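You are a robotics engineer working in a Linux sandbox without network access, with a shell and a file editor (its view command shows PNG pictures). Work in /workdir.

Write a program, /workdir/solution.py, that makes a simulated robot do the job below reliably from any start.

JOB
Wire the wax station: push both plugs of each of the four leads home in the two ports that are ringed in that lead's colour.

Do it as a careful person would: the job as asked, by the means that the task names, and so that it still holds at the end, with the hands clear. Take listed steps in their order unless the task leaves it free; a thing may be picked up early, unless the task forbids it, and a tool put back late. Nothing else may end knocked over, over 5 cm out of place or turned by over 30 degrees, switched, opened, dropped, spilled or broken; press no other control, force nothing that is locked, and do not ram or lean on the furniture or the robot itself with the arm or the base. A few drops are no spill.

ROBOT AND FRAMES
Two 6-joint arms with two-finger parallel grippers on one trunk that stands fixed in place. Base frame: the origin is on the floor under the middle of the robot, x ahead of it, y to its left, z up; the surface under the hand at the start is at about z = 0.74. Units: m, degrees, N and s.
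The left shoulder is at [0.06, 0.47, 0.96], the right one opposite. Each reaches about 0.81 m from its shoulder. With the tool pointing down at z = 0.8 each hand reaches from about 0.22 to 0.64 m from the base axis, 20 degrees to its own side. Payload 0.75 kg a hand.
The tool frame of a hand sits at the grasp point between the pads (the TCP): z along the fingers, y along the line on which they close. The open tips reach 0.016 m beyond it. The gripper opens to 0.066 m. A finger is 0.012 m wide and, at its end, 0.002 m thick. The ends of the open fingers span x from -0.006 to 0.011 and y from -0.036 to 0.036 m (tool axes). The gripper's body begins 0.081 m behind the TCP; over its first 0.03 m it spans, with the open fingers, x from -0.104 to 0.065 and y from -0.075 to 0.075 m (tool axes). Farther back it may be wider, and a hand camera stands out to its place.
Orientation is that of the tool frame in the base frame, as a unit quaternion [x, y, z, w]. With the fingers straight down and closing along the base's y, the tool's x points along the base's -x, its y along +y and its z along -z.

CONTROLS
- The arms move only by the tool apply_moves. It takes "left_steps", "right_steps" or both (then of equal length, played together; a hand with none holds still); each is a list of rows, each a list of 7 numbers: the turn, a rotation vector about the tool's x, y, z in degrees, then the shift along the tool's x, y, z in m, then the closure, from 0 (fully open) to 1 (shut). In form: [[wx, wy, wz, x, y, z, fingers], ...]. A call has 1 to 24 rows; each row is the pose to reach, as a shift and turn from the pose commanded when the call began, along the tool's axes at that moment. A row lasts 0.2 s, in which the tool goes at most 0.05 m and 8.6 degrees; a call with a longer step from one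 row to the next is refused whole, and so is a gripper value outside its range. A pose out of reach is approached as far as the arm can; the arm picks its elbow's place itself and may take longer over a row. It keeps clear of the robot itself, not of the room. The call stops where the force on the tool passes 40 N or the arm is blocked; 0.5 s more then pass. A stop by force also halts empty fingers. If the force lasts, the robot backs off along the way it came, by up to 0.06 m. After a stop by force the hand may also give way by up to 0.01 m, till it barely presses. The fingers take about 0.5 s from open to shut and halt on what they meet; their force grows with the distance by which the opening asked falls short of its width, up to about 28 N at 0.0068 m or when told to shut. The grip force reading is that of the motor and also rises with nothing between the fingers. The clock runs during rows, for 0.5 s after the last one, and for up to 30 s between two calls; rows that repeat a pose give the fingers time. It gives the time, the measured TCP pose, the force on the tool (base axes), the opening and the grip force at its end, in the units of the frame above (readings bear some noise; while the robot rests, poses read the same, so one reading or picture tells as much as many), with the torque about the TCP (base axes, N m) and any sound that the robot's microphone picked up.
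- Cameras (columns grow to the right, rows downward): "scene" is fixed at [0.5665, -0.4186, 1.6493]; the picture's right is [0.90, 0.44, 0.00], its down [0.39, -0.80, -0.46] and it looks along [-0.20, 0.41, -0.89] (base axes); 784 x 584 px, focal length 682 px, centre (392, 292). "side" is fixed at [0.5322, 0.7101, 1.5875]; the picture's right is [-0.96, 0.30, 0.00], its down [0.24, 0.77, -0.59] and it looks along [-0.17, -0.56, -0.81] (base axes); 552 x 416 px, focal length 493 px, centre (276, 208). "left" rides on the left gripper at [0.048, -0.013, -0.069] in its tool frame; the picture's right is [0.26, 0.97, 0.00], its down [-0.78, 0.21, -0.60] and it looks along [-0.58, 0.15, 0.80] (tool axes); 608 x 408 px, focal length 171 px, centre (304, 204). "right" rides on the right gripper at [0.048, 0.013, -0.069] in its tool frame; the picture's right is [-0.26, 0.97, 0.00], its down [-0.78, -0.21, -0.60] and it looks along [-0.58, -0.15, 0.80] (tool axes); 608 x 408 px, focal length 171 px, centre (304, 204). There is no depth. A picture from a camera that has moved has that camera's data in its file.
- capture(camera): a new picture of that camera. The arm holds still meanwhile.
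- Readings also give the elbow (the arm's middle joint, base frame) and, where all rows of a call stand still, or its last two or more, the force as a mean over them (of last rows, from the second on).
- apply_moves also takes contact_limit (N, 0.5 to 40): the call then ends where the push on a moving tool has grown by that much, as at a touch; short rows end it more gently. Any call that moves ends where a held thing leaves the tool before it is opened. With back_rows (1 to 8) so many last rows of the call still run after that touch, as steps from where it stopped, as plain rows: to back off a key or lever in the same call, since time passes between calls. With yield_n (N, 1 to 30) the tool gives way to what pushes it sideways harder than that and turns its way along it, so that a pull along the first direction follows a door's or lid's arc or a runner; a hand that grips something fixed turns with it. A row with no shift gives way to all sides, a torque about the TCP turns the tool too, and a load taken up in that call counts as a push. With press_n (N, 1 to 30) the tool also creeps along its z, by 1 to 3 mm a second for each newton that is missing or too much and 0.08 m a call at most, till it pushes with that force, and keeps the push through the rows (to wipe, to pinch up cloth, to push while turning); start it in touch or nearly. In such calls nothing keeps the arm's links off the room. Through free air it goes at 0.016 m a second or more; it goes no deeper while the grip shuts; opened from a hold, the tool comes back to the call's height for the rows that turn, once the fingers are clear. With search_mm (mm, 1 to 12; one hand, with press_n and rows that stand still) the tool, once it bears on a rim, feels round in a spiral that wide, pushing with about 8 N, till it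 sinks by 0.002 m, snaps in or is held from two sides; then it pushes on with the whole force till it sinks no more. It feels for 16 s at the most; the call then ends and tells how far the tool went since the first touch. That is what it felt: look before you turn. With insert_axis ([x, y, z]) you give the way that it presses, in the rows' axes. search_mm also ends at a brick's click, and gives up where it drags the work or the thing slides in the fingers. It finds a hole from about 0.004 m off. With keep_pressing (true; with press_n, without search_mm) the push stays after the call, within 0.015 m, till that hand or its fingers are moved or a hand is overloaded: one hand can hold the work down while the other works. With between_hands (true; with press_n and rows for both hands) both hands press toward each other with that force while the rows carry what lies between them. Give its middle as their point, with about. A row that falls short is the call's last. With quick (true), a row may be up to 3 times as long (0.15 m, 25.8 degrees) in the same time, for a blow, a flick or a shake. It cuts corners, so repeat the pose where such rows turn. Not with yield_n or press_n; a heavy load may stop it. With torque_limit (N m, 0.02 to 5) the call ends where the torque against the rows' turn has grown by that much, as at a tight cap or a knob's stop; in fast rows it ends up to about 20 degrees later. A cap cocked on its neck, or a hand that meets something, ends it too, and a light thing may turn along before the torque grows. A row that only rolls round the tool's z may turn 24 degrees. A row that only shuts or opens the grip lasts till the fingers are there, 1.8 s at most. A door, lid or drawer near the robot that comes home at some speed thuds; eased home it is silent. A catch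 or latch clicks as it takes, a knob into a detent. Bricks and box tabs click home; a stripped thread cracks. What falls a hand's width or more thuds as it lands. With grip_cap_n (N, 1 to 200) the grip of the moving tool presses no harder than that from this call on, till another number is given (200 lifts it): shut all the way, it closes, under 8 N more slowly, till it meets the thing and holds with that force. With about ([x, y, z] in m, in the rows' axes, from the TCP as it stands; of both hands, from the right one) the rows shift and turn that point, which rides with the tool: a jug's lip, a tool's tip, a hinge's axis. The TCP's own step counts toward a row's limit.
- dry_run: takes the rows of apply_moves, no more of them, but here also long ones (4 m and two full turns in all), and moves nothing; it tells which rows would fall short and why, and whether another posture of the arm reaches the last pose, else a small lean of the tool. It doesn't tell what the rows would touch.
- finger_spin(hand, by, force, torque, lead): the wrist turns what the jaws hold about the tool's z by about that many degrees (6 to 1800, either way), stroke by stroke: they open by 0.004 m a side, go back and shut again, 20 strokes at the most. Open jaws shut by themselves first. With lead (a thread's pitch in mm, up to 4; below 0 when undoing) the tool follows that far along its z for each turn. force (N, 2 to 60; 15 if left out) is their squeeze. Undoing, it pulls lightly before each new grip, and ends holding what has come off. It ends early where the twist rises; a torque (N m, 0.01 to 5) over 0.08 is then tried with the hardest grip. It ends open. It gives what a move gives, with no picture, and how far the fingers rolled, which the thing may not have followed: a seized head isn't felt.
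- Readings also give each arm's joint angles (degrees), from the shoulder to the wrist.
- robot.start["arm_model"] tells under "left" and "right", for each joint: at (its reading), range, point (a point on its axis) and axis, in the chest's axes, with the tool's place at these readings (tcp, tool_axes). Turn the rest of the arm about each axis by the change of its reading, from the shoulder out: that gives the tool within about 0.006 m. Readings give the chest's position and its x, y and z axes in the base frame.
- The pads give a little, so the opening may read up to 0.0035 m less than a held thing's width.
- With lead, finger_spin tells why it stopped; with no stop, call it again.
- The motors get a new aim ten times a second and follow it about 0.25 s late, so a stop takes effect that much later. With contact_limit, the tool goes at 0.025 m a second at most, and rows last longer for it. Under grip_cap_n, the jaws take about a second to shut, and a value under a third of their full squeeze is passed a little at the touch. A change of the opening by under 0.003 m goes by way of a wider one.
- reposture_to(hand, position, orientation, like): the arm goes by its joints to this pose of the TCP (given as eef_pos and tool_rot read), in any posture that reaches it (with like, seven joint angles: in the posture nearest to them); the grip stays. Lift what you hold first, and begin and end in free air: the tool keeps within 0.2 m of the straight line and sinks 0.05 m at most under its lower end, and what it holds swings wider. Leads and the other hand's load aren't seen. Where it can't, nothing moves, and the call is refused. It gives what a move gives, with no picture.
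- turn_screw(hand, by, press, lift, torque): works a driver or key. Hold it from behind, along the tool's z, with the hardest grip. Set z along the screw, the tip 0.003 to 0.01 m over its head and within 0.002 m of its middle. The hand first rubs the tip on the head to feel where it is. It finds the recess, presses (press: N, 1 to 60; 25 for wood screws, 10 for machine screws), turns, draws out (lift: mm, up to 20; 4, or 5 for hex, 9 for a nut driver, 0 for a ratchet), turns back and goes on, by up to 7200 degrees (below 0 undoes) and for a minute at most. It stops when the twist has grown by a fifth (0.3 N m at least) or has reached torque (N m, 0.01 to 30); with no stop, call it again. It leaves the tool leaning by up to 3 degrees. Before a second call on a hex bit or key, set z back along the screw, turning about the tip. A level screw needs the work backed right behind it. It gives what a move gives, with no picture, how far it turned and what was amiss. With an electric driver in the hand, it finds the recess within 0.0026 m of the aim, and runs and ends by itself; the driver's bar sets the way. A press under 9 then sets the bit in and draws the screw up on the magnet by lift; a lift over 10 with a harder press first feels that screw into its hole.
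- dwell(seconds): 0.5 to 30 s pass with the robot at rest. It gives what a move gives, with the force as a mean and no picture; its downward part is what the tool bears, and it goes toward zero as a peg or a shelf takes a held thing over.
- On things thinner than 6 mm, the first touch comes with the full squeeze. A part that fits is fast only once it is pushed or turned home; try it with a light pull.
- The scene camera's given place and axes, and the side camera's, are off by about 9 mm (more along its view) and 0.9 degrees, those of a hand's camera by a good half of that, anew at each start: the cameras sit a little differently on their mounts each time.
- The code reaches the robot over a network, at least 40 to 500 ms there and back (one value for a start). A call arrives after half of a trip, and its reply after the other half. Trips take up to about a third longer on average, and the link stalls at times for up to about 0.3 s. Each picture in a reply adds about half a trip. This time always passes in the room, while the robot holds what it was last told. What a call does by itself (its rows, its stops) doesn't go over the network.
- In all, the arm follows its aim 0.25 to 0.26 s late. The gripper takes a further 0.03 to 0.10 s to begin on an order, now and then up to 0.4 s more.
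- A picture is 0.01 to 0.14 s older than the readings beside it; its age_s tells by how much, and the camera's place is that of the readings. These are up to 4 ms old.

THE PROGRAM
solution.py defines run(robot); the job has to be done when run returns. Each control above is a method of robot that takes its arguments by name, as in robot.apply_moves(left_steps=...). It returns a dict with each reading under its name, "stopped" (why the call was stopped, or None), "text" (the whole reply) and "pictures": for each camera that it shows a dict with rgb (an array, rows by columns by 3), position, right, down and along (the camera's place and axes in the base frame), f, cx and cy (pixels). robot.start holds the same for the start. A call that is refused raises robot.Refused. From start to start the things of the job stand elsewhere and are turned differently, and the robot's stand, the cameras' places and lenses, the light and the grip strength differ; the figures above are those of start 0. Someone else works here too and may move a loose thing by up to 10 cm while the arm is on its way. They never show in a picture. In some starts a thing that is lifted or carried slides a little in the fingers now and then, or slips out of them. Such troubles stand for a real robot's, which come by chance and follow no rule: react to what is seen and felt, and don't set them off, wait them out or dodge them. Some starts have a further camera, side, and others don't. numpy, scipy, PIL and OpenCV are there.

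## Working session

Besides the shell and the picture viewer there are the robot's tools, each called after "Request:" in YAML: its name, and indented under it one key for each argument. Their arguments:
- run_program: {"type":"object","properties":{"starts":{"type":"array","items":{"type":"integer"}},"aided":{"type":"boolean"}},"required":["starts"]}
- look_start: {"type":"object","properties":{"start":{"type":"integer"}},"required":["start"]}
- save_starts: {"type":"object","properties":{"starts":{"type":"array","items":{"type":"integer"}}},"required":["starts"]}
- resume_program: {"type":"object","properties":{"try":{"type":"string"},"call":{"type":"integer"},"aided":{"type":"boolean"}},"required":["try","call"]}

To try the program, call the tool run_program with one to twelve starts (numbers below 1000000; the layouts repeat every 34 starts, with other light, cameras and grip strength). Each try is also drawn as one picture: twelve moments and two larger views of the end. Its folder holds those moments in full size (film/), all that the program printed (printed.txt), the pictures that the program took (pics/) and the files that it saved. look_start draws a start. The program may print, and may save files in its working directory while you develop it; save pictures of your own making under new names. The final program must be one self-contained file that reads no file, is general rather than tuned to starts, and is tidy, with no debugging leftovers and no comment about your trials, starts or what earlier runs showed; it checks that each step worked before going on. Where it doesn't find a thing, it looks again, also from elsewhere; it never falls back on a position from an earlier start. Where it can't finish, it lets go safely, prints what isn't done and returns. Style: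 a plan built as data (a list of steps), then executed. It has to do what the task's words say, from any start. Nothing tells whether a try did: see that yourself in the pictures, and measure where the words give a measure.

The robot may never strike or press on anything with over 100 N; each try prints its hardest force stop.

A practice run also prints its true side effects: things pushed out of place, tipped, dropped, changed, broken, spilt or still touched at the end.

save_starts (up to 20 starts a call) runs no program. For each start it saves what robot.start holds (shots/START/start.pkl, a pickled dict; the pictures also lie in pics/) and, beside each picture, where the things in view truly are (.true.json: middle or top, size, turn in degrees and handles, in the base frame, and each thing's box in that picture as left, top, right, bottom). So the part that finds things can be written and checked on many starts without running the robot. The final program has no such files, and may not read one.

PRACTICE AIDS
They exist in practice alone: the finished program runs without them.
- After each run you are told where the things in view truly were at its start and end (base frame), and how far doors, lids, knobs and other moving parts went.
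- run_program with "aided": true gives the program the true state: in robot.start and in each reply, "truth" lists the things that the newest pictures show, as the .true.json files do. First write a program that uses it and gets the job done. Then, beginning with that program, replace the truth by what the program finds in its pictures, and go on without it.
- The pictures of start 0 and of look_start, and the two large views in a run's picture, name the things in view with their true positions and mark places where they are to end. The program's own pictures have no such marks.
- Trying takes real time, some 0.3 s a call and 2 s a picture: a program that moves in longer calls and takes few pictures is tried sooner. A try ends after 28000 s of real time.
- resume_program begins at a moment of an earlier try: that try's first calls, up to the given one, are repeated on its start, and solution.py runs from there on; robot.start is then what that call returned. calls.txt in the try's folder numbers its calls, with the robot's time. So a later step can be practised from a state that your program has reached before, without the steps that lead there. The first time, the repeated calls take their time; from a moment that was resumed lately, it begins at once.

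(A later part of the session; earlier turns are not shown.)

View /workdir/runs/016_start13/film.png

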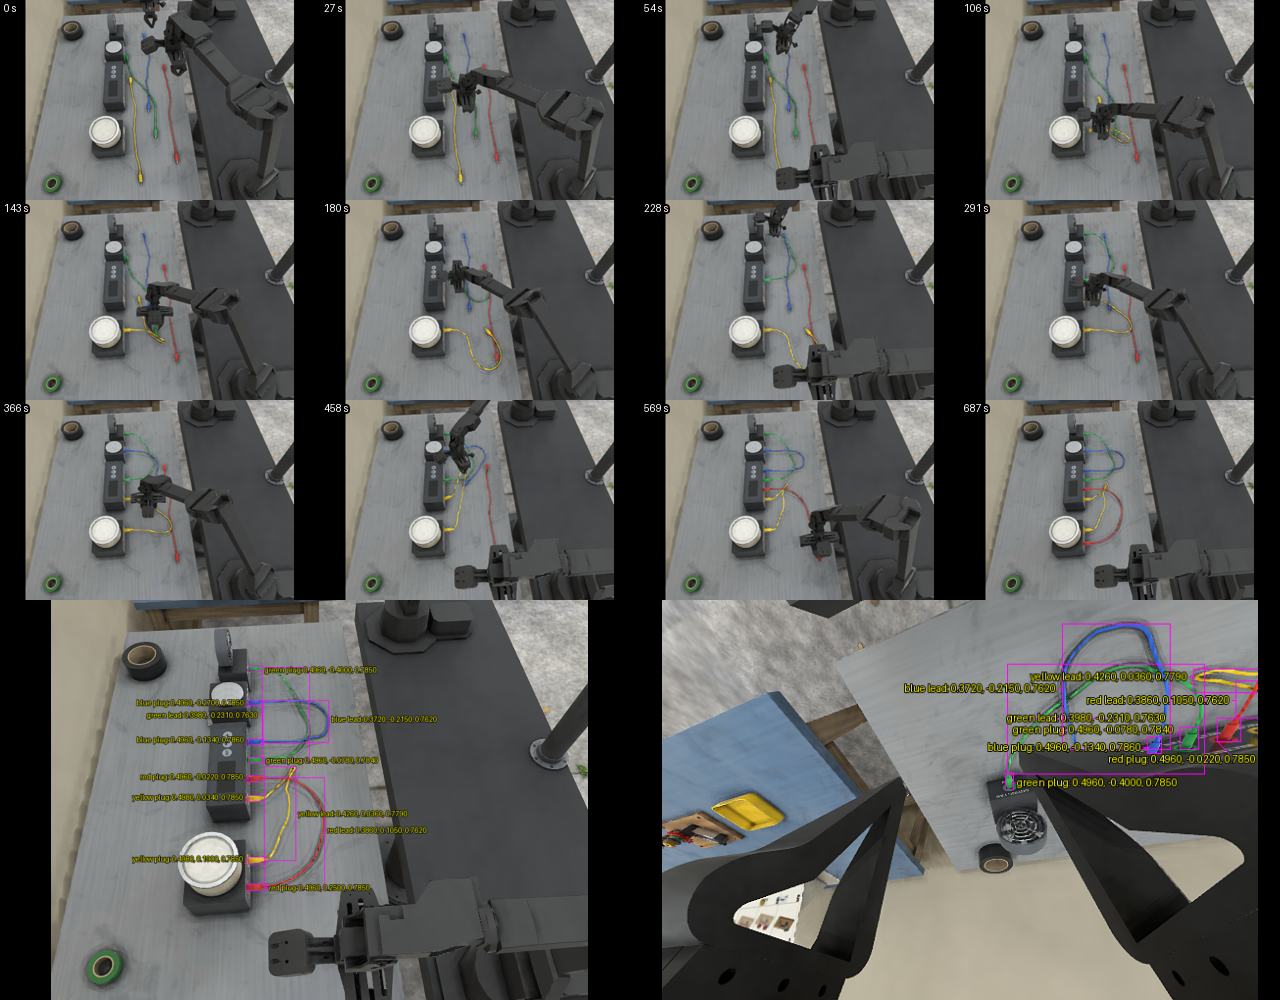

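```bash
cd /workdir && sed -n '/^\[200 /,/^\[240 /p' runs/016_start13/dbg.txt | cut -c1-200; cat dev/lg.py; ls runs/016_start13/ runs/016_start13/film
```

```text
[200 t=383 p=40] PLAN begin hover grasp lift seat let_go inspect | b[352, 50, 741]71 r[287, 320, 741]91? r[297, -169, 741]-89?
[200 t=383 p=40] MOVE cost 0.29 b[352, 50, 741]71 port y -0.133 hold [ 1.2  0.  12.8] tilt 30 roll 0 gap 0.024 seat 0 tail None crowd 0.00
[200 t=383 p=40] ** Blue plug, right hand: seat it.
[202 t=392 p=40]   went right [351.  45. 785.] off [-2.8 -1.2 -7.8]
[203 t=392 p=41]   fit [ 0.7 -0.5  1.7] pitch -0.1 yaw -0.5 share 0.88
[205 t=397 p=41]   settled [-0.7 -0.6 -0.2] sag [-0.2 -0.5  0.4  0.9 -0.2 -0.6] q [ 59.  46.  81.  13.  24. -26.]
[206 t=398 p=41]   down [3.1 0.8 2.7] F [-3.5, -5.5, 3.6]
[207 t=400 p=41]   gap 11.6
[209 t=405 p=41]   went right [ 462. -133.  793.] off [-19.1  38.8   9.6]
[210 t=405 p=42]   fit [ 0.  -0.1  0.4] pitch -1.6 yaw 0.2 share 0.53
[210 t=405 p=42]   ring [0. 0. 0.]
[212 t=409 p=42] STOP stopped in row 5 (right hand): the arm was blocked; the commanded pose
[212 t=409 p=42] ** Step 'seat' failed: the right arm stopped in row 5 (right hand): the arm was blocked; the commanded pose is now the measured one.
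[213 t=414 p=42]   went right [400. -23. 786.] off [  7.3 -13.4  -7. ]
[214 t=415 p=42]   down [ 8.  -5.1  2. ] F [-5.1, -6.9, 5.5]
[217 t=420 p=42] PLAN inspect | r[287, 320, 741]91? r[297, -169, 741]-89? b[400, -20, 741]90?
[218 t=424 p=42]   went right [ 488. -133.  823.] off [ 1.  -5.8 -1.9]
[219 t=424 p=43]   ring [ 0.  -0.3 -0.5]
[219 t=424 p=43]   fit [0. 0. 0.] pitch 0.0 yaw 0.0 share 0.00
[219 t=424 p=43] ** Step 'inspect' failed: a blue port is empty.
[219 t=424 p=43] PLAN review | r[287, 320, 741]91? r[297, -169, 741]-89? b[400, -20, 741]90?
[220 t=428 p=43]   went right [432. -53. 853.] off [ 1.2 -2.  -0.7]
[221 t=428 p=44] PLAN begin hover grasp lift lay_down let_go | b[410, -20, 741]48 r[287, 320, 741]91? r[297, -169, 741]-89?
[221 t=428 p=44] MOVE cost 3.15 b[410, -20, 741]48 port y -0.133 hold [ 1.2  0.  14.7] tilt 5 roll 0 gap 0.019 seat None tail None crowd 0.00
[221 t=428 p=44] ** Blue plug, right hand: lay it.
[222 t=432 p=44]   went right [410. -20. 787.] off [ 0.2 -2.4 -3.1]
[223 t=432 p=45]   fit [ 0.  -0.7  0.8] pitch -0.8 yaw -0.3 share 0.96
[224 t=435 p=45]   settled [ 1.  -0.5 -1.2] sag [ 1.4 -0.5 -0.7  0.5 -0.1 -0.3] q [52. 54. 59. -2. 63.  2.]
[225 t=436 p=45]   down [2.9 2.4 2.9] F [-4.6, -5.2, 2.2]
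[226 t=438 p=45]   gap 10.9
[228 t=443 p=45]   went right [ 420. -136.  790.] off [-15.3  47.7  17.5]
[229 t=445 p=45]   down [-10.7  42.6  19.6] F [4.6, 29.7, 3.1]
[232 t=454 p=45] PLAN review | r[287, 320, 741]91? r[297, -169, 741]-89? b[420, -140, 741]90?
[233 t=458 p=45] STOP stopped in row 13 (right hand): the arm was blocked; the commanded pos
[233 t=458 p=45] ** Step 'review' failed: the right arm stopped in row 13 (right hand): the arm was blocked; the commanded pose is now the measured one.
[233 t=458 p=45] PLAN search | r[287, 320, 741]91? r[297, -169, 741]-89?
[234 t=459 p=45] STOP stopped in row 3 (right hand): the force on the tool passed its limit 
[234 t=459 p=45] ** Step 'search' failed: the right arm stopped in row 3 (right hand): the force on the tool passed its limit at 56 N (the readings are from after the stop); the commanded pose is now 
[235 t=461 p=45] STOP stopped in row 3 (right hand): the force on the tool passed its limit 
[235 t=461 p=45] ** Step 'search' failed: the right arm stopped in row 3 (right hand): the force on the tool passed its limit at 48 N (the readings are from after the stop); the commanded pose is now 
[236 t=464 p=45]   went right [ 468. -153.  921.] off [  4.2 -11.   -5.2]
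[237 t=464 p=46] PLAN begin hover grasp lift seat let_go inspect | b[400, -78, 741]45 r[287, 320, 741]91? r[297, -169, 741]-89?
[237 t=464 p=46] MOVE cost 2.84 b[400, -78, 741]45 port y -0.133 hold [-0.4  0.  16.1] tilt 30 roll -15 gap 0.019 seat 0 tail None crowd 0.04
[237 t=464 p=46] ** Blue plug, right hand: seat it.
[238 t=469 p=46]   went right [385. -75. 785.] off [-3.8 -8.3 -3. ]
[239 t=469 p=47]   fit [ 0.4 -1.5  0.8] pitch -1.5 yaw -0.8 share 0.97
[241 t=474 p=47]   settled [-1.1  0.   0. ] sag [ 1.2 -0.1 -0.5 -2.2 -0.5  2.7] q [ 58.  36. 103. -59.  24.  57.]
[242 t=476 p=47]   down [-0.8  0.8  2.2] F [-6.1, -6.7, 8.8]
[243 t=477 p=47]   gap 11.1
[245 t=482 p=47]   went right [ 457. -133.  794.] off [ 1.9  0.1 -0.6]
[246 t=482 p=48]   fit [-0.9 -0.3  0.5] pitch 0.4 yaw -0.6 share 0.74
[246 t=482 p=48]   ring [ 0.  -0.3 -0.1]
[248 t=487 p=48]   settled [0.6 0.1 0.3] sag [ 1.1 -0.4 -0.2 -1.6 -1.3  1.8] q [ 48.  37.  94. -46.  34.  79.]
[249 t=488 p=48]   feed 0.0 [-17.9  -0.4  -0.6] F [-4.6, -4.7, 2.0]
[250 t=489 p=48]   feed 0.0 [-15.4  -1.1   0. ] F [-5.5, -5.3, 1.1]
[251 t=490 p=48]   feed 0.0 [-12.3  -0.3  -0.2] F [-2.9, -2.7, 1.4]
[252 t=491 p=48]   feed 0.0 [-10.1  -0.6  -0.6] F [-5.9, -5.1, 2.9]
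[253 t=493 p=48]   feed 4.0 [-9.5 -0.6 -0.4] F [-6.2, -2.8, -0.2]
[254 t=494 p=48]   feed 8.0 [-8.4 -0.9 -0.3] F [-7.3, -2.6, -1.0]
[255 t=495 p=48]   feed 12.0 [-7.  -1.1 -0.1] F [-11.3, -3.3, -0.7]
[256 t=496 p=48]   feed 16.0 [-5.8 -1.2  0.5] F [-16.2, -2.6, -1.5]
[257 t=497 p=48] HEARD snap
[257 t=497 p=48]   feed 20.0 [-1.5 -1.5  2.1] F [-17.6, -1.9, -0.7]
[258 t=498 p=48]   feed 20.0 [-1.1 -1.1  1.7] F [-23.1, -4.8, 3.0]
[262 t=502 p=49]   ring [ 0.  -0.3  0.1]
[262 t=502 p=49]   fit [ 0.8 -0.1  0.2] pitch -1.8 yaw -0.2 share 0.63
[262 t=502 p=49] PLAN review | r[287, 320, 741]91? r[297, -169, 741]-89?
[263 t=506 p=49]   went right [ 329. -182.  857.] off [ 3.4 -4.4  2. ]
[264 t=506 p=50] PLAN begin hover grasp lift seat let_go inspect | r[281, -174, 741]-98 r[287, 320, 741]91?
[264 t=506 p=50] MOVE cost 0.30 r[281, -174, 741]-98 port y -0.021 hold [ 1.7  0.  13.8] tilt 30 roll -8 gap 0.024 seat 10 tail None crowd 0.00
[264 t=506 p=50] ** Red plug, right hand: seat it.
[265 t=512 p=50]   went right [ 288. -169.  786.] off [ 2.3 -1.6 -2.1]
[266 t=512 p=51]   fit [ 0.3 -0.8  1.1] pitch -0.4 yaw -0.1 share 0.97
[267 t=514 p=51]   settled [-1.  -0.7 -1.8] sag [ 1.  -0.2 -0.7 -0.1 -0.9 -0. ] q [ 57.  43.  88.  -7.  80. 153.]
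[268 t=516 p=51]   down [0.8 0.1 2.6] F [-4.5, -7.6, 8.1]
[269 t=517 p=51]   gap 11.5
[271 t=523 p=51]   went right [457. -23. 793.] off [ 1.3  1.7 -0.7]
[272 t=523 p=52]   fit [-2.4 -0.3  1.1] pitch -0.1 yaw -1.2 share 0.71
[272 t=523 p=52]   ring [-0.   0.3 -0.6]
[274 t=528 p=52]   settled [-0.7 -0.5 -0.8] sag [ 1.2 -0.7 -0.3 -1.1 -1.3  1.3] q [ 54.  47.  74. -33.  37.  74.]
[275 t=530 p=52]   feed 0.0 [-18.    0.9  -0.2] F [-4.1, -3.5, 2.1]
[276 t=531 p=52]   feed 0.0 [-13.9  -0.1   0. ] F [-0.6, -2.5, 2.4]
[277 t=532 p=52]   feed 0.0 [-12.7  -0.5  -1.2] F [-5.7, -6.2, 1.8]
[278 t=533 p=52]   feed 0.0 [-9.4 -0.3 -0.7] F [-6.7, -7.8, 2.7]
[279 t=534 p=52]   feed 4.0 [-8.3 -0.3 -1. ] F [-4.1, -1.6, 0.9]
[280 t=536 p=52]   feed 8.0 [-7.2 -0.4 -1. ] F [-9.3, -4.2, -0.9]
[281 t=537 p=52]   feed 12.0 [-5.8 -0.8 -0.9] F [-11.7, -2.4, -1.2]
[282 t=538 p=52]   feed 16.0 [-4.8 -0.9 -1.2] F [-15.0, -2.3, -2.5]
[283 t=539 p=52] HEARD snap
[283 t=539 p=52]   feed 20.0 [-0.1 -1.2 -0.5] F [-15.3, 1.3, -3.6]
[284 t=540 p=52]   feed 20.0 [ 0.2 -1.1 -0.6] F [-26.1, -7.5, 0.1]
[288 t=545 p=53]   ring [-0.   0.  -0.3]
[288 t=545 p=53]   fit [ 0.6 -0.2  0.1] pitch -1.8 yaw 0.5 share 0.72
[288 t=545 p=53] PLAN review | r[287, 320, 741]91?
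[290 t=552 p=53]   went left [318. 333. 857.] off [-1.4 -7.6 -2.8]
[291 t=552 p=54] PLAN begin hover grasp lift seat let_go inspect | r[279, 338, 741]93
[291 t=552 p=54] MOVE cost 0.27 r[279, 338, 741]93 port y 0.251 hold [ 1.2  0.  12.8] tilt 30 roll 0 gap 0.024 seat 5 tail None crowd 0.00
[291 t=552 p=54] ** Red plug, left hand: seat it.
[292 t=558 p=54]   went left [280. 333. 785.] off [ 0.  -1.3  0. ]
[293 t=558 p=55]   fit [0.  0.4 2.5] pitch 1.1 yaw -0.1 share 0.96
[296 t=565 p=55]   settled [-0.6 -0.5  0.5] sag [ 0.5 -0.2  0.7  1.3  0.5 -0.7] q [ -48.   25.  126.   26.   54. -157.]
[297 t=566 p=55]   down [0.6 0.1 1. ] F [-2.8, 1.7, 6.5]
[298 t=567 p=55]   gap 11.3
[300 t=574 p=55]   went left [457. 250. 793.] off [-1.8  3.4 -3.6]
[301 t=574 p=56]   fit [-1.5  0.3  1.1] pitch -0.7 yaw 0.2 share 0.70
[301 t=574 p=56]   ring [-0.   0.1  0.2]
[304 t=581 p=56]   settled [-1.  -0.2 -0.1] sag [ 0.2 -0.5  0.3  2.1  0.1 -1.1] q [-39.  28. 112.  54.  26. -80.]
[305 t=582 p=56]   feed 0.0 [-17.5   0.6   0.2] F [-4.1, 3.1, 3.3]
[306 t=583 p=56]   feed 0.0 [-15.1   0.1   0.7] F [-4.1, 3.0, 2.1]
[307 t=584 p=56]   feed 0.0 [-12.4  -0.2  -0. ] F [-4.0, 2.9, 0.9]
[308 t=585 p=56]   feed 0.0 [-8.7  0.3  0.2] F [-4.3, 1.5, 3.2]
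[309 t=586 p=56]   feed 4.0 [-7.7  0.6  0.6] F [-2.9, 0.3, 1.0]
[310 t=588 p=56]   feed 8.0 [-7.4  0.7  0.6] F [-9.0, 3.1, -0.1]
[311 t=589 p=56]   feed 12.0 [-6.6  0.4  0.5] F [-10.9, 0.7, -0.7]
[312 t=590 p=56]   feed 16.0 [-5.7  0.8  0.5] F [-15.4, 2.2, -1.3]
[313 t=591 p=56] HEARD snap
[313 t=591 p=56]   feed 20.0 [-2.8  1.1  0.7] F [-14.0, -0.5, -3.2]
[314 t=592 p=56]   feed 20.0 [-1.6  0.9  0.7] F [-15.7, 1.5, -5.2]
[318 t=597 p=57]   ring [-0.   0.3  0.5]
[318 t=597 p=57]   fit [0.4 0.2 0.2] pitch -0.3 yaw -0.3 share 0.82
[318 t=597 p=57] PLAN inspect |
[319 t=600 p=57]   went left [487. 191. 824.] off [1.2 0.8 1.5]
[320 t=600 p=58]   ring [-0.   0.2  0.3]
[320 t=600 p=58]   fit [-1.1 -0.   0.1] pitch -0.2 yaw 0.2 share 0.82
[320 t=600 p=58] ** Step 'inspect' failed: a yellow plug is loose.
[320 t=600 p=58] PLAN begin hover grasp press let_go inspect |
[320 t=600 p=58] MOVE cost 0.00 y[492, 191, 780]0 port y 0.191 hold [ 1.2  0.  12.8] tilt 30 roll 0 gap 0.024 seat 0 tail None crowd 0.01
[320 t=600 p=58] ** Yellow plug, left hand: seat it.
[321 t=602 p=58]   went left [487. 191. 824.] off [ 0.9 -1.1 -0.1]
[322 t=602 p=59]   ring [-0.   0.   0.1]
[322 t=602 p=59]   fit [-1.2 -0.   0.2] pitch -0.4 yaw 0.3 share 0.83
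[324 t=607 p=59]   settled [ 0.1  0.2 -0.8] sag [ 0.1 -0.5 -0.   1.2  0.3 -0.1] q [-42.  32. 100.  43.  30. -75.]
[325 t=608 p=59]   down [-0.3 -0.5 -0. ] F [1.4, 0.0, 2.6]
[326 t=610 p=59]   gap 11.7
[327 t=611 p=59]   feed 4.0 [-2.  -0.2  0.1] F [-7.0, 1.2, 3.1]
[328 t=612 p=59]   feed 8.0 [-2.   0.   0.1] F [-8.9, 2.3, 0.4]
[329 t=613 p=59]   feed 12.0 [-1.2  0.2  0.4] F [-8.8, 0.8, -2.2]
[330 t=614 p=59]   feed 16.0 [-0.2  0.4  0.1] F [-15.3, 1.8, -3.7]
[331 t=616 p=59]   feed 20.0 [0.  0.5 0.1] F [-20.4, 3.0, -1.1]
[332 t=617 p=59]   feed 24.0 [0.1 0.6 0.1] F [-24.3, 3.2, 0.3]
[333 t=618 p=59]   feed 28.0 [0.1 0.7 0.1] F [-28.3, 3.2, -1.3]
[334 t=619 p=59]   feed 32.0 [0.2 0.9 0.4] F [-30.1, 2.4, -2.7]
[335 t=620 p=59]   feed 36.0 [0.3 1.1 0.5] F [-35.4, 2.9, -2.6]
[339 t=624 p=60]   ring [-0.   0.3  0.4]
[339 t=624 p=60]   fit [0.9 0.1 0.2] pitch -0.5 yaw 0.1 share 0.82
[339 t=624 p=60] PLAN inspect |
[340 t=627 p=60]   went left [487. 247. 824.] off [ 0.9 -1.6  1.3]
[341 t=627 p=61]   ring [-0.   0.3  0.4]
[341 t=627 p=61]   fit [0.4 0.2 0.2] pitch -0.2 yaw -0.4 share 0.86
[342 t=631 p=61]   went left [488.  39. 824.] off [3.  0.4 1.9]
[343 t=631 p=62]   ring [ 0.  -0.  -0.1]
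[343 t=631 p=62]   fit [-2.1  0.2  0.1] pitch -0.6 yaw -0.3 share 0.84
[343 t=631 p=62] ** Step 'inspect' failed: a yellow plug is loose.
[343 t=631 p=62] PLAN begin hover grasp press let_go inspect |
[343 t=631 p=62] MOVE cost 0.00 y[493, 35, 780]0 port y 0.035 hold [ 1.2  0.  12.8] tilt 30 roll -5 gap 0.024 seat -5 tail None crowd 0.00
[343 t=631 p=62] ** Yellow plug, left hand: seat it.
[344 t=633 p=62]   went left [488.  39. 824.] off [-3.4 -0.5 -3.8]
[345 t=633 p=63]   ring [-0.   0.1  0.2]
[345 t=633 p=63]   fit [-2.1  0.2  0.1] pitch 0.1 yaw -0.2 share 0.84
[347 t=638 p=63]   settled [-0.5 -1.   0.4] sag [ 0.3 -0.7  1.   0.9 -0.3 -0.3] q [-53.  48.  69.  33.  43. -72.]
[348 t=639 p=63]   down [0.  0.1 1.1] F [-3.8, 5.1, 1.7]
[349 t=641 p=63]   gap 11.6
[350 t=642 p=63]   feed 4.0 [-3.6 -0.2  0.4] F [-4.8, 2.6, -2.5]
[351 t=643 p=63]   feed 8.0 [-3.5 -0.1  0.3] F [-8.1, -0.4, 0.2]
[352 t=644 p=63]   feed 12.0 [-3.5  0.1  0.3] F [-10.8, 0.3, 0.0]
[353 t=645 p=63]   feed 16.0 [-1.9  0.7  0.3] F [-10.6, -2.7, -1.5]
[354 t=647 p=63]   feed 20.0 [-0.7  1.2  0.7] F [-18.0, 2.6, -3.0]
[355 t=648 p=63]   feed 24.0 [-0.5  1.2  0.5] F [-23.0, 4.1, -0.9]
[356 t=649 p=63] STOP stopped in row 3 (left hand): the arm was blocked; the commanded pose 
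[356 t=649 p=63]   feed 28.0 [-0.4  0.1  0.9] F [0.1, 0.8, -1.1]
[357 t=651 p=63] STOP stopped in row 5 (left hand): the arm was blocked; the commanded pose 
[357 t=651 p=63]   feed 32.0 [-0.4 -0.1  1. ] F [0.3, 0.5, -0.9]
[358 t=652 p=63] STOP stopped in row 5 (left hand): the arm was blocked; the commanded pose 
[358 t=652 p=63]   feed 36.0 [-0.4 -0.1  1. ] F [0.9, -0.2, 0.7]
[362 t=656 p=64]   ring [-0.   0.1  0.1]
[362 t=656 p=64]   fit [ 0.9 -0.   0.2] pitch -0.8 yaw 0.1 share 0.89
[362 t=656 p=64] PLAN inspect |
[363 t=660 p=64]   went left [487. 247. 824.] off [1.1 0.1 0.6]
[364 t=660 p=65]   ring [-0.   0.2  0.4]
[364 t=660 p=65]   fit [0.6 0.2 0.1] pitch -0.4 yaw -0.1 share 0.83
[365 t=662 p=65]   went left [487. 191. 824.] off [ 0.6  1.  -1.1]
[366 t=662 p=66]   ring [-0.   0.1  0.4]
[366 t=662 p=66]   fit [1.  0.1 0.1] pitch -0.5 yaw 0.1 share 0.84
[368 t=670 p=66]   went right [488. -25. 823.] off [  0.6  -2.5 -11.8]
[369 t=670 p=67]   ring [ 0.  -0.  -0.4]
[369 t=670 p=67]   fit [0.5 0.  0.3] pitch -1.1 yaw 0.5 share 0.68
[370 t=672 p=67]   went right [488. -77. 823.] off [ 1.1 -3.1 -2.9]
[371 t=672 p=68]   ring [ 0.  -0.  -0.2]
[371 t=672 p=68]   fit [-0.   0.   0.1] pitch -0.6 yaw -0.1 share 0.69
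[372 t=675 p=68]   went right [ 488. -133.  823.] off [-0.1 -0.9  0. ]
[373 t=675 p=69]   ring [ 0.  -0.3 -0.1]
[373 t=675 p=69]   fit [ 0.8 -0.1  0.2] pitch -2.1 yaw -0.1 share 0.62
[374 t=678 p=69]   went right [ 488. -265.  823.] off [-1.2  0.3  2.5]
[375 t=678 p=70]   ring [ 0.  -0.5  0.1]
[375 t=678 p=70]   fit [ 0.3 -0.2  0.2] pitch -1.4 yaw -0.3 share 0.62
[376 t=682 p=70]   went right [ 488. -387.  822.] off [-0.8  1.4  2.4]
[377 t=682 p=71]   ring [ 0.  -0.5  0. ]
[377 t=682 p=71]   fit [ 0.5 -0.1  0.2] pitch -1.7 yaw -0.4 share 0.59
[377 t=682 p=71] PLAN |
[380 t=687 p=71] ** Done: all eight plugs are home.
[380 t=687 p=71] END real 1093 cpu 94
"""lg.py run scale ncol crop(x0,y0,x1,y1|-) picture numbers..."""
exec(open('/workdir/dev/lib.py').read())
L=load(sys.argv[1]); sc=float(sys.argv[2]); nc=int(sys.argv[3]); crop=sys.argv[4]; ims=[]
idx=[k for a in sys.argv[5:] for k in (range(int(a.split('-')[0]),int(a.split('-')[1])+1) if '-' in a else [int(a)])]
for i in idx:
    n=L['P'][i][0]; im=pic(L,i)['rgb'][:,:,::-1]
    im=im[::-1,::-1] if n in('left','right') else cv2.resize(im,(608,408))
    if crop!='-': x0,y0,x1,y1=map(int,crop.split(',')); im=im[y0:y1,x0:x1]
    im=cv2.resize(im,None,fx=sc,fy=sc,interpolation=cv2.INTER_CUBIC if sc>1 else cv2.INTER_AREA)
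    cv2.putText(im,str(i),(5,20),0,0.7,(0,255,255),2); ims.append(im)
sheet(ims,nc)
runs/016_start13/:
calls.txt
dbg.txt
film
film.png
log.pkl
pics
printed.txt
solution.py

runs/016_start13/film:
00_0s.png
01_27s.png
02_54s.png
03_106s.png
04_143s.png
05_180s.png
06_228s.png
07_291s.png
08_366s.png
09_458s.png
10_569s.png
11_687s.png
```

```bash
cd /workdir && python3 dev/br.py 016_start21 | cut -c1-260
```

```text
[0 t0 p0] PLAN 
[33 t65 p16] red [513.7 348.7 785.3] -0.3 6
[33 t65 p16] yellow [513.6 288.6 785.1] -0.2 6
[33 t65 p16] yellow [513.7 132.6 784.8] -0.3 8
[33 t65 p16] red [513.5 76.6 784.6] -0.4 9
[33 t65 p16] green [513.1 20.8 784.6] -0.3 5
[33 t65 p16] blue [512.9 -34.8 784.5] -0.2 8
[33 t65 p16] blue [512.2 -170.4 784.3] -0.3 8
[33 t65 p16] green [510.8 -301.2 784.4] -0.4 4
[33 t65 p16] [0.8 0.1 -0.2 -2.2 -0.6 -1.4] [3.2 -0.6 -2.3] [0.6 -0.1 -0.]
[33 t65 p16] [-2.1 -0.3 0.2 4.9 0.5 2.1] [2.4 1.1 -0.9] [-0.5 -0.3 0.1]
[33 t65 p16] PLAN  g[417, -191, 746]-77 b[431, -277, 746]-92 y[497, -54, 745]-82 r[341, 32, 745]-96 y[383, 424, 746]103 r[332, 521, 745]91 b[452, 202, 746]70 g[294, 271, 746]110
[33 t65 p16] MOVE cost 0.33 y[383, 424, 746]103 port y 0.289 hold [1.2 0. 12.8] tilt 30 roll 0 gap 0.024 seat 10 tail y[497, -54, 745]-82 crowd 0.01
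      left hand: seat it.
      p17 fit [0.7 1.2 1.] p0.1 y0.4 s0.97 S down [0.8 0.8 2.2] gap 11.6
      p18 fit [-0.4 0.2 0.9] p0.5 y0.1 s0.89 ring[-0.1 0.2] S 0:-21.4(1.9,0.3) 0:-19.6(0.4,0.3) 0:-16.3(-0.1,0.1) 0:-13.6(-0.5,-0.2) 4:-12.0(0.8,0.8) 8:-10.0 12:-7.5 16:-5.8 20:-2.7 SNAP 24:-0.7 24:-0.6 ring[0.2 -0.1]
      p19 fit [0.5 0.2 0.2] p-0.1 y-0.3 s0.83 (review)
[62 t141 p20] PLAN  b[456, 210, 745]81 y[469, 77, 745]-79 g[417, -191, 746]-77? b[431, -277, 746]-92? r[341, 32, 745]-96? r[332, 521, 745]91? g[294, 271, 746]110?
[62 t141 p20] MOVE cost 1.04 y[469, 77, 745]-79 port y 0.133 hold [1.6 0. 14.1] tilt 22 roll 15 gap 0.024 seat 0 tail None crowd 0.00
      left hand: seat it.
      p21 fit [0.7 -0. 0.6] p-0.4 y0.2 s0.98 S down [1.7 -2.2 4.2] gap 11.7
      p22 fit [-0.4 0.1 0.3] p-0.8 y0.6 s0.96 ring[0.4 -0.5] S 0:-22.2(1.0,-1.3) 0:-19.0(1.1,-1.4) 0:-15.8(0.3,-0.2) 0:-13.5(0.8,-0.3) 4:-11.9(1.1,0.2) 8:-10.1 12:-7.4 16:-5.3 SNAP 20:-1.0 20:-0.6 ring[0.3 -0.3]
      p23 fit [0.8 0.2 0.2] p-0.6 y-0.2 s0.87 (review)
[89 t193 p24] PLAN  b[446, -276, 745]-87 g[417, -197, 745]-76 b[456, 210, 745]81? r[341, 32, 745]-96? r[332, 521, 745]91? g[294, 271, 746]110?
[89 t193 p24] MOVE cost 0.57 b[446, -276, 745]-87 port y -0.170 hold [2.2 0. 14.6] tilt 30 roll 15 gap 0.024 seat 0 tail None crowd 0.00
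      right hand: seat it.
      p25 fit [-1.5 -1.2 0.2] p0.5 y-0.3 s0.97 S down [-0.7 0.6 4.4] gap 11.3
      p26 fit [-1.7 -0.5 1.1] p-0.5 y-0.0 s0.72 ring[-1. -0.2] S 0:-18.7(-0.5,-1.0) 0:-15.4(-1.7,-0.6) 0:-12.3(-1.1,-0.9) 0:-11.0(-0.7,-0.7) 4:-10.7(-0.7,-0.6) 8:-9.3 12:-8.7 16:-7.9 SNAP 20:-3.9 20:-3.3 ring[-1. -0.6]
      p27 fit [0.6 0. 0.3] p-0.1 y-0.2 s0.82 (review)
[117 t248 p28] PLAN  b[419, 223, 746]73 g[417, -197, 745]-76? r[341, 32, 745]-96? r[332, 521, 745]91? g[294, 271, 746]110?
[117 t248 p28] MOVE cost 0.41 b[419, 223, 746]73 port y -0.035 hold [1.2 0. 12.8] tilt 30 roll 0 gap 0.024 seat -25 tail None crowd 0.00
      left hand: seat it.
      p29 fit [-0.3 0.7 0.7] p-2.6 y-1.2 s0.85 S down [0.3 0.7 0.2] gap 11.6
      p30 fit [0. 0.3 1.7] p-5.2 y0.2 s0.77 ring[0 -0.1] S 0:-18.3(-0.4,-0.1) 0:-14.5(0.7,0.6) 0:-12.0(0.6,0.1) 0:-9.1(0.3,0.3) 4:-7.7(0.8,0.6) 8:-6.5 12:-5.3 16:-4.5 20:-1.1 BLK SNAP 24:0.5 BLK 24:0.6 ring[0 0.]
      p31 fit [0.9 -0. 0.2] p-0.7 y-0.0 s0.85 (review)
[146 t302 p32] PLAN  g[292, 275, 745]105 g[417, -197, 745]-76? r[341, 32, 745]-96? r[332, 521, 745]91?
[146 t302 p32] MOVE cost 0.33 g[292, 275, 745]105 port y 0.021 hold [1.7 0. 13.8] tilt 30 roll 8 gap 0.024 seat -10 tail None crowd 0.00
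      left hand: seat it.
      p33 fit [0.5 1.3 1.] p0.0 y0.1 s0.96 S down [1.4 -1. 4.] gap 11.8
      p34 fit [-0.9 0.3 1.4] p1.1 y0.1 s0.82 ring[0.2 -0.] S 0:-18.2(0.4,-0.3) 0:-14.3(0.7,-0.6) 0:-12.0(0.6,-2.0) 0:-9.0(0.5,-0.1) 4:-7.9(0.4,0.1) 8:-6.9 12:-5.8 16:-5.2 SNAP 20:-0.9 20:-0.1 ring[0.2 -0.2]
      p35 fit [0.8 0.1 0.1] p-0.8 y-0.2 s0.89 (review)
[173 t355 p36] PLAN  g[425, -207, 745]-47 r[341, 32, 745]-96? r[332, 521, 745]91?
[173 t355 p36] MOVE cost 0.03 g[425, -207, 745]-47 port y -0.301 hold [1.2 0. 12.8] tilt 30 roll 0 gap 0.024 seat -10 tail None crowd 0.00
      right hand: seat it.
      p37 fit [-0.8 -0.4 0.2] p-0.0 y-0.2 s0.86 S down [0.7 0.3 2.6] gap 11.9
      p38 fit [-1.6 -0.2 1.8] p5.6 y2.2 s0.65 ring[-0.1 1.] S 0:-18.3(-0.2,-0.3) 0:-15.0(0.4,1.0) 0:-12.4(0.1,0.5) 0:-11.7(0.7,-0.5) S 0:-18.1(-0.7,1.8) 0:-15.2(0.1,2.1) 0:-13.0(-0.6,0.9) 0:-11.9(0.3,0.8) 4:-11.7(0.4,0.9) 8:-11.6 12:-11.5 -0:-17.6(1.8,1.4)
      p39 fit [-0.2 0.1 0.1] p0.6 y0.4 s0.69 ring[-0.5 0.7] S 0:-18.2(-0.9,1.3) 0:-15.7(-0.7,-0.0) 0:-12.0(0.6,0.9) 0:-11.8(0.5,-0.6) S 0:-18.6(-0.9,1.5) 0:-16.3(-0.1,1.4) 0:-12.3(-0.8,1.7) 0:-11.7(-0.4,0.7) 4:-11.7(-0.4,0.7) 8:-11.6 12:-11.5 -0:-17.3(0.7,1.5)
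      p40 fit [-0.2 -0. -0.1] p-1.1 y-0.3 s0.70 ring[-0.6 0.8] S 0:-18.1(-1.6,1.7) 0:-14.6(-0.9,3.1) 0:-12.4(0.0,1.7) 0:-11.7(0.7,1.4) S 0:-18.7(-1.7,3.0) 0:-15.5(-1.2,2.7) 0:-12.1(-1.3,2.2) 0:-12.1(-2.4,1.6) S 0:-18.3(-0.1,3.4) 0:-14.5(-0.7,3.7) 0:-12.3(1.8,4
      p41 fit [0.9 0.4 0.2] p-0.3 y-1.8 s0.72 (review)
[244 t470 p42] PLAN  r[359, 363, 745]97 r[341, 32, 745]-96?
[244 t470 p42] MOVE cost 0.07 r[359, 363, 745]97 port y 0.348 hold [1.2 0. 12.8] tilt 30 roll 0 gap 0.024 seat 15 tail None crowd 0.00
      left hand: seat it.
      p43 fit [1.7 0.3 0.9] p-0.3 y-0.1 s0.97 S down [0.1 1.1 2.2] gap 11.5
      p44 fit [-0.7 0.1 1.6] p2.7 y0.1 s0.76 ring[-0.1 0.3] S 0:-19.4(0.5,-0.3) 0:-15.1(-0.2,0.4) 0:-11.6(-0.3,0.9) 0:-9.4(0.2,0.0) 4:-8.3(0.2,0.8) 8:-7.6 12:-6.5 16:-5.4 20:-4.6 SNAP 24:-1.0 24:-0.1 ring[0 0.3]
      p45 fit [0.6 -0.8 0.] p0.3 y2.8 s0.81 (review)
[272 t522 p46] PLAN  r[396, -107, 746]-110
[272 t522 p46] MOVE cost 2.34 r[396, -107, 746]-110 port y 0.076 hold [8.8 0. 9.6] tilt 5 roll 0 gap 0.019 seat None tail None crowd 0.00
      right hand: lay it.
      p47 fit [-3.5 -7.7 1.3] p-0.5 y7.4 s0.74 S down [1.9 2.2 1.] gap 10.9 down [3.9 4.3 6.1] (review)
[287 t558 p48] PLAN  r[360, -50, 746]-96
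[287 t558 p48] MOVE cost 0.09 r[360, -50, 746]-96 port y 0.076 hold [1.2 0. 12.8] tilt 30 roll 0 gap 0.024 seat 0 tail None crowd 0.00
      left hand: seat it.
      p49 fit [0.6 1.7 0.7] p-1.1 y-4.6 s0.63 S down [-0.1 0.8 -1.] gap 11.6
      p50 fit [-2. 0.2 0.2] p-1.2 y0.2 s0.57 ring[-0.1 0.3] S 0:-19.0(-1.4,-0.0) 0:-14.9(0.7,-0.7) 0:-12.4(1.3,-1.9) 0:-11.1(0.7,-1.0) S 0:-17.5(0.8,0.5) 0:-14.3(0.5,0.5) 0:-12.5(-0.2,0.2) 0:-11.3(-1.5,0.1) S 0:-19.0(0.1,2.0) 0:-16.1(0.9,1.2) 0:-12.3(0.1,0.5) 
      p51 fit [0.3 -0.4 -1.9] p11.5 y1.3 s0.43 ring[-0.1 0.8] S 0:-19.5(-0.5,1.0) 0:-17.0(-0.9,0.3) 0:-13.2(-1.9,0.9) 0:-11.2(-2.5,0.1) S 0:-18.1(0.9,2.0) 0:-16.0(0.1,1.4) 0:-12.8(-0.7,2.1) 0:-10.8(-0.6,0.3) 4:-10.5(-0.3,-0.1) 8:-9.8 12:-9.3 16:-8.5 20:-7.6 BL
      p52 fit [0.3 0. 0.1] p2.0 y0.7 s0.38 ring[0.2 0.2] S 0:-19.4(-0.7,2.1) 0:-16.3(-0.8,1.9) 0:-13.6(-2.1,0.9) 0:-11.7(-2.1,0.8) S 0:-18.8(1.6,2.5) 0:-16.0(0.2,2.6) 0:-13.6(-0.4,2.5) 0:-10.8(0.1,0.6) 4:-9.8(1.1,1.4) 8:-9.7 12:-9.3 16:-8.1 20:-7.8 BLK 24:-9.1
      p53 fit [0.9 -0. 0.1] p0.3 y0.9 s0.42 ring[0.1 0.1] S 0:-19.8(-0.9,-2.0) 0:-16.6(-0.5,-1.8) 0:-13.7(-1.6,-2.6) 0:-12.1(-2.5,-1.5) S 0:-19.4(0.5,-1.3) 0:-16.4(-0.0,-1.7) 0:-13.9(-0.6,-1.1) 0:-11.7(-1.1,-0.8) S 0:-18.9(1.3,-1.9) 0:-16.6(1.2,-1.6) 0:-14.6(0
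      p54 fit [-0.5 0.2 0.5] p-0.2 y-0.2 s0.38 ring[0.1 0.5] S 0:-19.1(1.6,0.9) 0:-16.2(0.8,0.0) 0:-13.7(0.2,0.3) 0:-12.2(-0.3,-0.6) S 0:-19.5(2.3,0.3) 0:-16.2(1.2,0.5) 0:-13.3(0.8,0.7) 0:-12.6(0.7,1.1) 4:-10.4(0.2,1.6) 8:-9.4 12:-8.5 16:-8.4 20:-8.1 BLK 24:-9
      p55 fit [0. 0. 0.] p0.0 y0.0 s0.00
[417 t776 p55] ** Step 'inspect' failed: a red plug is loose.
[417 t776 p55] PLAN 
[417 t776 p55] MOVE cost 0.00 r[499, 76, 785]-0 port y 0.076 hold [1.2 0. 12.8] tilt 30 roll 0 gap 0.024 seat 0 tail None crowd 0.00
      left hand: seat it. ring[0 0.]
      p56 fit [0. 0. 0.] p0.0 y0.0 s0.00 S down [-1. -0.6 0.3] gap 0.0
[424 t791 p56] ** Step 'grasp' failed: the fingers did not close on the plug alone.
[427 t796 p56] PLAN 
[427 t796 p56] MOVE cost 0.00 r[499, 76, 785]-0 port y 0.076 hold [1.2 0. 12.8] tilt 30 roll 0 gap 0.024 seat 0 tail None crowd 0.00
      left hand: seat it. ring[0.2 0.1]
      p57 fit [-0. 0.1 0.] p0.0 y0.1 s0.03
[429 t798 p57] ** Step 'hover' failed: a red port is empty.
[429 t798 p57] PLAN 
[435 t810 p60] PLAN  r[430, 60, 746]-7
[435 t810 p60] MOVE cost 2.76 r[430, 60, 746]-7 port y 0.076 hold [-6.3 0. 15.8] tilt 25 roll 0 gap 0.019 seat None tail None crowd 0.00
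      left hand: lay it.
      p61 fit [1.1 1.3 1.4] p-1.0 y-2.3 s0.87 S down [1.5 -4.4 8.3] gap 0.0
[442 t826 p61] ** Step 'grasp' failed: the fingers did not close on the plug alone.
      (review)
[447 t835 p62] PLAN  r[432, 67, 746]-20
[447 t835 p62] MOVE cost 3.33 r[432, 67, 746]-20 port y 0.076 hold [1.2 0. 14.7] tilt 5 roll 0 gap 0.019 seat None tail None crowd 0.00
      left hand: lay it.
      p63 fit [-2.1 -3.3 -0.2] p-0.2 y6.1 s0.50 S down [2. -5.4 7.2] gap 2.2
[453 t850 p63] ** Step 'grasp' failed: the fingers did not close on the plug alone.
      (review)
[458 t858 p64] PLAN  r[423, 67, 746]-6
[458 t858 p64] MOVE cost 3.69 r[423, 67, 746]-6 port y 0.076 hold [3.8 0. 11.3] tilt 30 roll 0 gap 0.024 seat 0 tail None crowd 0.11
      left hand: seat it.
      p65 fit [0.1 0.3 0.5] p-1.2 y-0.1 s0.67 S down [0.6 -2.5 4.] gap 11.9
      p66 fit [0.4 -0.3 0.1] p5.0 y0.6 s0.76 ring[0.1 0.1] S 0:-19.1(1.3,0.1) 0:-15.5(0.1,0.2) 0:-13.5(1.0,-0.9) 0:-9.6(-0.8,-0.1) 4:-8.8(-0.2,0.3) 8:-8.6 12:-8.0 16:-7.7 20:-7.1 24:-5.0 BLK 28:-5.4 BLK 32:-4.9 BLK 36:-4.6 ring[-0.3 0.]
      p67 fit [-1.1 -0.6 0.1] p0.3 y2.5 s0.47
[487 t909 p67] ** Step 'inspect' failed: a red plug is loose.
[487 t909 p67] PLAN 
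[487 t909 p67] MOVE cost 0.00 r[499, 76, 785]-0 port y 0.076 hold [1.2 0. 12.8] tilt 30 roll 0 gap 0.024 seat 0 tail None crowd 0.00
      left hand: seat it. ring[0.1 -0.1]
      p68 fit [-0.7 -0.8 0.] p-1.7 y2.3 s0.55 S down [-0.5 0.1 0.2] gap 12.1 4:-1.4(-0.6,-2.7) 8:-1.4 12:-1.3 16:-1.3 20:-1.1 24:-1.0 BLK 28:-1.0 BLK 32:-0.3 BLK 36:-0.1 ring[0 -0.3]
      p69 fit [-2.3 -0.7 0.1] p-0.2 y2.2 s0.55
[505 t936 p69] ** Step 'inspect' failed: a red plug is loose.
[505 t936 p69] PLAN 
[505 t936 p69] MOVE cost 0.00 r[499, 76, 785]-0 port y 0.076 hold [1.2 0. 12.8] tilt 30 roll 0 gap 0.024 seat 0 tail None crowd 0.00
      left hand: seat it. ring[-0.2 0.1]
      p70 fit [-2.1 -0.7 0.1] p-0.9 y2.4 s0.54 S down [-0.1 1.2 0.3] gap 12.0 -0:-7.9(-0.5,1.9) -0:-12.2(2.1,1.7)
      p71 fit [-4.1 -0.1 -2.3] p4.7 y1.4 s0.54 ring[0 -0.] S 0:-19.2(0.6,-0.7) 0:-15.8(-0.5,0.1) 0:-13.4(-1.3,-1.5) 0:-11.6(-1.3,-0.4) S 0:-19.0(0.7,0.6) 0:-16.1(0.9,-0.2) 0:-12.8(-0.1,0.2) 0:-10.9(0.4,0.2) 4:-10.5(0.4,0.3) 8:-9.0 12:-7.5 16:-6.3 SNAP 20:-2.6 
      p72 fit [1.4 -0.1 0.2] p-1.5 y0.3 s0.56
[534 t981 p72] PLAN 
      STOP stopped in row 5 (left hand): the force on the tool passed its limit a POP, POP
[535 t984 p72] ** Step 'inspect' failed: the left arm stopped in row 5 (left hand): the force on the tool passed its limit at 40 N (the readings are from after the stop); the commanded pose is now the measured one.
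[535 t984 p72] PLAN 
      ring[-0.1 0.2]
      p73 fit [-0.7 -0.7 0.] p0.5 y2.0 s0.82
[537 t986 p73] ** Step 'inspect' failed: a red plug is loose.
[537 t986 p73] PLAN 
      ring[0.1 0.2]
      p74 fit [0.7 0.1 0.] p-0.0 y0.4 s0.83 ring[0.2 0.]
      p75 fit [0.7 0.2 0.2] p-0.7 y-0.5 s0.87 ring[0.1 0.3]
      p76 fit [-2. 0. -0.] p0.4 y0.3 s0.07
[543 t997 p76] ** Step 'inspect' failed: a red port is empty.
[543 t997 p76] PLAN 
      ring[-0.2 0.5]
      p77 fit [-1.5 1.1 0.2] p-0.5 y-2.7 s0.84
[545 t1000 p77] ** Step 'inspect' failed: a green plug is loose.
[545 t1000 p77] PLAN 
      ring[0.4 -0.5]
      p78 fit [0.5 0.4 0.1] p-0.2 y-1.1 s0.86 ring[-0.5 -0.4]
      p79 fit [-0.2 0.9 0.1] p1.1 y-2.7 s0.90
[550 t1012 p79] ** Step 'inspect' failed: a blue plug is loose.
[550 t1012 p79] PLAN 
      ring[-0.4 0.6]
      p80 fit [0. 0. 0.] p0.0 y-0.0 s0.02
[552 t1016 p80] ** Step 'inspect' failed: a green port is empty.
[552 t1016 p80] PLAN 
[558 t1029 p83] PLAN  g[467, -185, 746]3 r[452, 114, 746]-135
[558 t1029 p83] MOVE cost 0.00 b[498, -171, 784]-0 port y -0.171 hold [1.2 0. 12.8] tilt 30 roll 0 gap 0.024 seat 0 tail None crowd 0.00
      right hand: seat it. ring[-0.6 -0.1]
      p84 fit [-0.1 0.9 0.] p1.0 y-2.7 s0.91 S down [-0.4 0.8 0.5] gap 11.5 4:-0.8(0.1,-0.8) 8:-0.7 12:-0.7 16:-0.7 20:-0.6 24:-0.6 28:-0.6 32:-0.0 36:0.3 ring[-0.8 -0.1]
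      p85 fit [0.6 -0.1 0.2] p-0.1 y-0.1 s0.83 (review)
[580 t1071 p86] PLAN  g[467, -185, 746]3? r[454, 110, 746]51
[580 t1071 p86] MOVE cost 0.00 r[499, 348, 785]-0 port y 0.348 hold [1.2 0. 12.8] tilt 30 roll 10 gap 0.024 seat 10 tail None crowd 0.00
      left hand: seat it. ring[0 0.3]
      p87 fit [-0.5 -0.6 0.] p0.6 y2.0 s0.83 S down [-0.3 -0.2 -0.6] gap 11.5 4:-1.0(0.4,0.2) 8:-0.6 12:-0.3 16:-0.3 20:-0.1 24:0.2 28:0.5 32:0.9 36:1.9 ring[0 0.2]
      p88 fit [0.9 0. 0.2] p-0.8 y0.5 s0.83 (review)
[601 t1110 p89] PLAN  g[467, -185, 746]3? r[454, 110, 746]52
[601 t1110 p89] MOVE cost 3.86 r[454, 110, 746]52 port y 0.076 hold [1.2 0. 14.7] tilt 5 roll 0 gap 0.019 seat None tail None crowd 0.00
      left hand: lay it.
      p90 fit [-1.1 -3.8 0.7] p0.3 y2.7 s0.59 S down [3.6 -2.6 4.9] gap 2.3
[608 t1129 p90] ** Step 'grasp' failed: the fingers did not close on the plug alone.
[611 t1134 p90] PLAN  g[467, -185, 746]3? r[456, 106, 746]54?
[611 t1134 p90] MOVE cost 5.00 g[499, 20, 784]-0 port y 0.020 hold [1.2 0. 12.8] tilt 30 roll -5 gap 0.024 seat -5 tail g[467, -185, 746]3? crowd 0.00
      left hand: seat it. ring[-0.1 0.2]
      p91 fit [-1.5 0.2 0.1] p-0.4 y-0.1 s0.87 S down [0.5 0.5 0.3] gap 11.5 -0:-2.8(0.8,0.1) -0:-3.2(1.0,0.0) POP -6:-27.6
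      p92 fit [-0.9 0.1 0.2] p0.8 y-0.2 s0.69 ring[0 -0.] S 0:-18.5(-0.5,-1.1) 0:-14.8(0.2,-0.4) 0:-12.4(0.1,-0.4) 0:-9.7(0.4,0.4) 4:-9.0(0.4,0.6) 8:-7.5 12:-6.2 16:-4.7 SNAP 20:-1.0 20:-0.8 ring[-0.1 0.1]
      p93 fit [0.9 0.2 0.1] p-0.4 y-0.4 s0.88 (review)
[642 t1206 p94] PLAN  g[351, 46, 745]48 r[424, 90, 746]-119
[642 t1206 p94] MOVE cost 0.78 g[351, 46, 745]48 port y -0.301 hold [1.2 0. 12.8] tilt 30 roll 0 gap 0.024 seat -10 tail None crowd 0.00
      right hand: seat it.
      p95 fit [2.5 0.1 -0.1] p-0.8 y-0.8 s0.98 S down [2.1 -0.2 2.2] gap 11.7
      p96 fit [-1.5 -0.3 1.9] p5.3 y1.4 s0.63 ring[-0.2 0.9] S 0:-18.6(0.1,0.8) 0:-16.1(-0.3,0.6) 0:-12.6(0.6,0.6) 0:-11.8(0.8,-0.7) S 0:-18.0(-0.4,2.0) 0:-15.1(-0.6,1.8) 0:-12.7(-0.5,1.8) 0:-11.1(0.5,1.7) 4:-9.7(1.4,2.5) 8:-8.3 12:-7.9 16:-6.9 SNAP 20:-2.8 20
      p97 fit [0.8 0.5 0.1] p0.1 y-1.5 s0.81
[673 t1266 p97] PLAN  r[424, 90, 746]-119?
[673 t1266 p97] MOVE cost 5.00 r[499, 348, 786]-0 port y 0.348 hold [1.2 0. 12.8] tilt 30 roll 10 gap 0.024 seat 10 tail r[424, 90, 746]-119? crowd 0.00
      left hand: seat it. ring[-0.3 0.3]
      p98 fit [0.8 -0.2 0.1] p-0.4 y1.3 s0.85 S down [0.1 1.1 -0.3] gap 11.7 -0:-4.1(0.6,0.8) POP -0:-10.1(-1.4,3.3) -6:-21.6 THUD
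      p99 fit [-1. 0.1 -0.1] p0.4 y0.3 s0.83 ring[-0.1 0.3] S 0:-17.7(-0.0,0.2) 0:-15.6(1.1,-0.1) 0:-12.2(-0.1,0.2) 0:-9.0(0.6,0.7) 4:-7.9(0.2,0.9) 8:-7.4 12:-6.3 16:-5.6 20:-4.8 SNAP 24:-0.8 24:-0.6 ring[-0.1 0.3]
      p100 fit [1.1 0.2 0.3] p-1.3 y0.0 s0.82 (review)
[706 t1340 p101] PLAN  r[353, 262, 745]-172
[706 t1340 p101] MOVE cost 3.99 r[353, 262, 745]-172 port y 0.076 hold [-1.4 0. 14.3] tilt 30 roll 0 gap 0.019 seat 0 tail None crowd 0.01
      left hand: seat it.
      p102 fit [0.6 1. 1.4] p-0.5 y0.2 s0.87 S down [1. -0.2 1.9] gap 11.6
      p103 fit [-1.7 0.2 0.3] p0.2 y-0.4 s0.72 ring[0.1 0.2] S 0:-18.0(-0.8,0.1) 0:-16.2(1.2,-0.2) 0:-12.0(0.0,0.5) 0:-9.3(0.4,0.4) 4:-8.5(0.5,0.8) 8:-7.2 12:-5.7 16:-4.3 SNAP 20:-0.4 20:-0.3 ring[0 0.1]
      p104 fit [0.7 0.1 0.2] p-0.6 y-0.2 s0.91
[734 t1395 p104] PLAN 
      ring[-0.1 0.5]
      p105 fit [0.9 0.2 0.2] p-0.9 y0.1 s0.83 ring[0.1 0.4]
      p106 fit [0.7 0. 0.1] p0.4 y0.1 s0.88 ring[0.3 -0.1]
      p107 fit [0.5 -0.2 0.1] p-0.0 y0.4 s0.92 ring[-0.1 0.2]
      p108 fit [-0.5 -0.2 0.1] p-0.6 y1.0 s0.81
[742 t1409 p108] ** Step 'inspect' failed: a green plug is loose.
[742 t1409 p108] PLAN 
[742 t1409 p108] MOVE cost 0.00 g[499, 20, 785]-0 port y 0.020 hold [1.2 0. 12.8] tilt 30 roll -5 gap 0.024 seat -5 tail None crowd 0.00
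      left hand: seat it. ring[0 0.1]
      p109 fit [-0.6 -0.2 0.1] p-0.9 y1.0 s0.88 S down [-0.2 -0.3 0.1] gap 11.6 4:-1.3(0.1,-0.3) 8:-1.2 12:-1.3 16:-0.4 20:-0.1 24:0.1 BLK 28:0.0 BLK 32:-0.1 BLK 36:-0.0 ring[-0.1 0.2]
      p110 fit [1. -0. 0.1] p-0.1 y0.3 s0.91
[761 t1439 p110] PLAN 
      ring[0.1 0.2]
      p111 fit [1.1 0.2 0.3] p-1.4 y0.3 s0.82 ring[0 0.5]
      p112 fit [0.7 0. 0.] p-0.2 y0.4 s0.86 ring[0.1 -0.]
      p113 fit [0.4 -0.2 0.1] p-0.2 y0.5 s0.89 ring[0 0.]
      p114 fit [0.7 0.1 0.2] p-0.7 y0.1 s0.83 ring[0.5 -0.3]
      p115 fit [0.7 0.3 -0.1] p-0.5 y-0.7 s0.84 ring[-0.3 0.1]
      p116 fit [0.6 0.2 0.2] p-0.2 y-0.6 s0.84 ring[-0.3 1.]
      p117 fit [-2.5 1.1 -0.1] p1.2 y-2.3 s0.87
[776 t1470 p117] ** Step 'inspect' failed: a green plug is loose.
[776 t1470 p117] PLAN 
[776 t1470 p117] MOVE cost 0.00 g[497, -301, 784]-1 port y -0.301 hold [1.2 0. 12.8] tilt 30 roll -10 gap 0.024 seat -10 tail None crowd 0.00
      right hand: seat it. ring[-0.3 0.9]
      p118 fit [-2.5 1. -0.1] p0.9 y-2.4 s0.83 S down [0. -0.3 -1.1] gap 11.7 4:-3.0(0.9,0.6) 8:-2.4 12:-1.7 16:-0.5 20:-0.3 24:-0.2 28:-0.1 32:0.1 36:0.2 ring[-0.1 0.9]
      p119 fit [0.8 0.1 0.2] p-0.2 y0.1 s0.84
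[795 t1499 p119] PLAN 
      ring[-0.4 -0.2]
      p120 fit [0.5 0.1 0.2] p0.0 y-0.4 s0.84 ring[0.3 -0.1]
      p121 fit [0.7 0.3 -0.] p-0.6 y-0.7 s0.85 ring[-0.2 0.1]
      p122 fit [0.9 0. 0.1] p-1.0 y0.4 s0.86 ring[-0.1 0.1]
      p123 fit [0.6 0.2 0.2] p-0.5 y-0.1 s0.84 ring[0.3 0.1]
      p124 fit [0.5 -0.2 0.1] p0.2 y0.3 s0.93 ring[0.1 0.3]
      p125 fit [0.7 -0. 0.] p0.2 y0.4 s0.88 ring[0 0.3]
      p126 fit [0.9 0.2 0.2] p-1.1 y0.3 s0.80
[810 t1530 p126] PLAN 
[813 t1536 p126] ** Done: all eight plugs are home.
[813 t1536 p126] END real 3307 cpu 147
     
```

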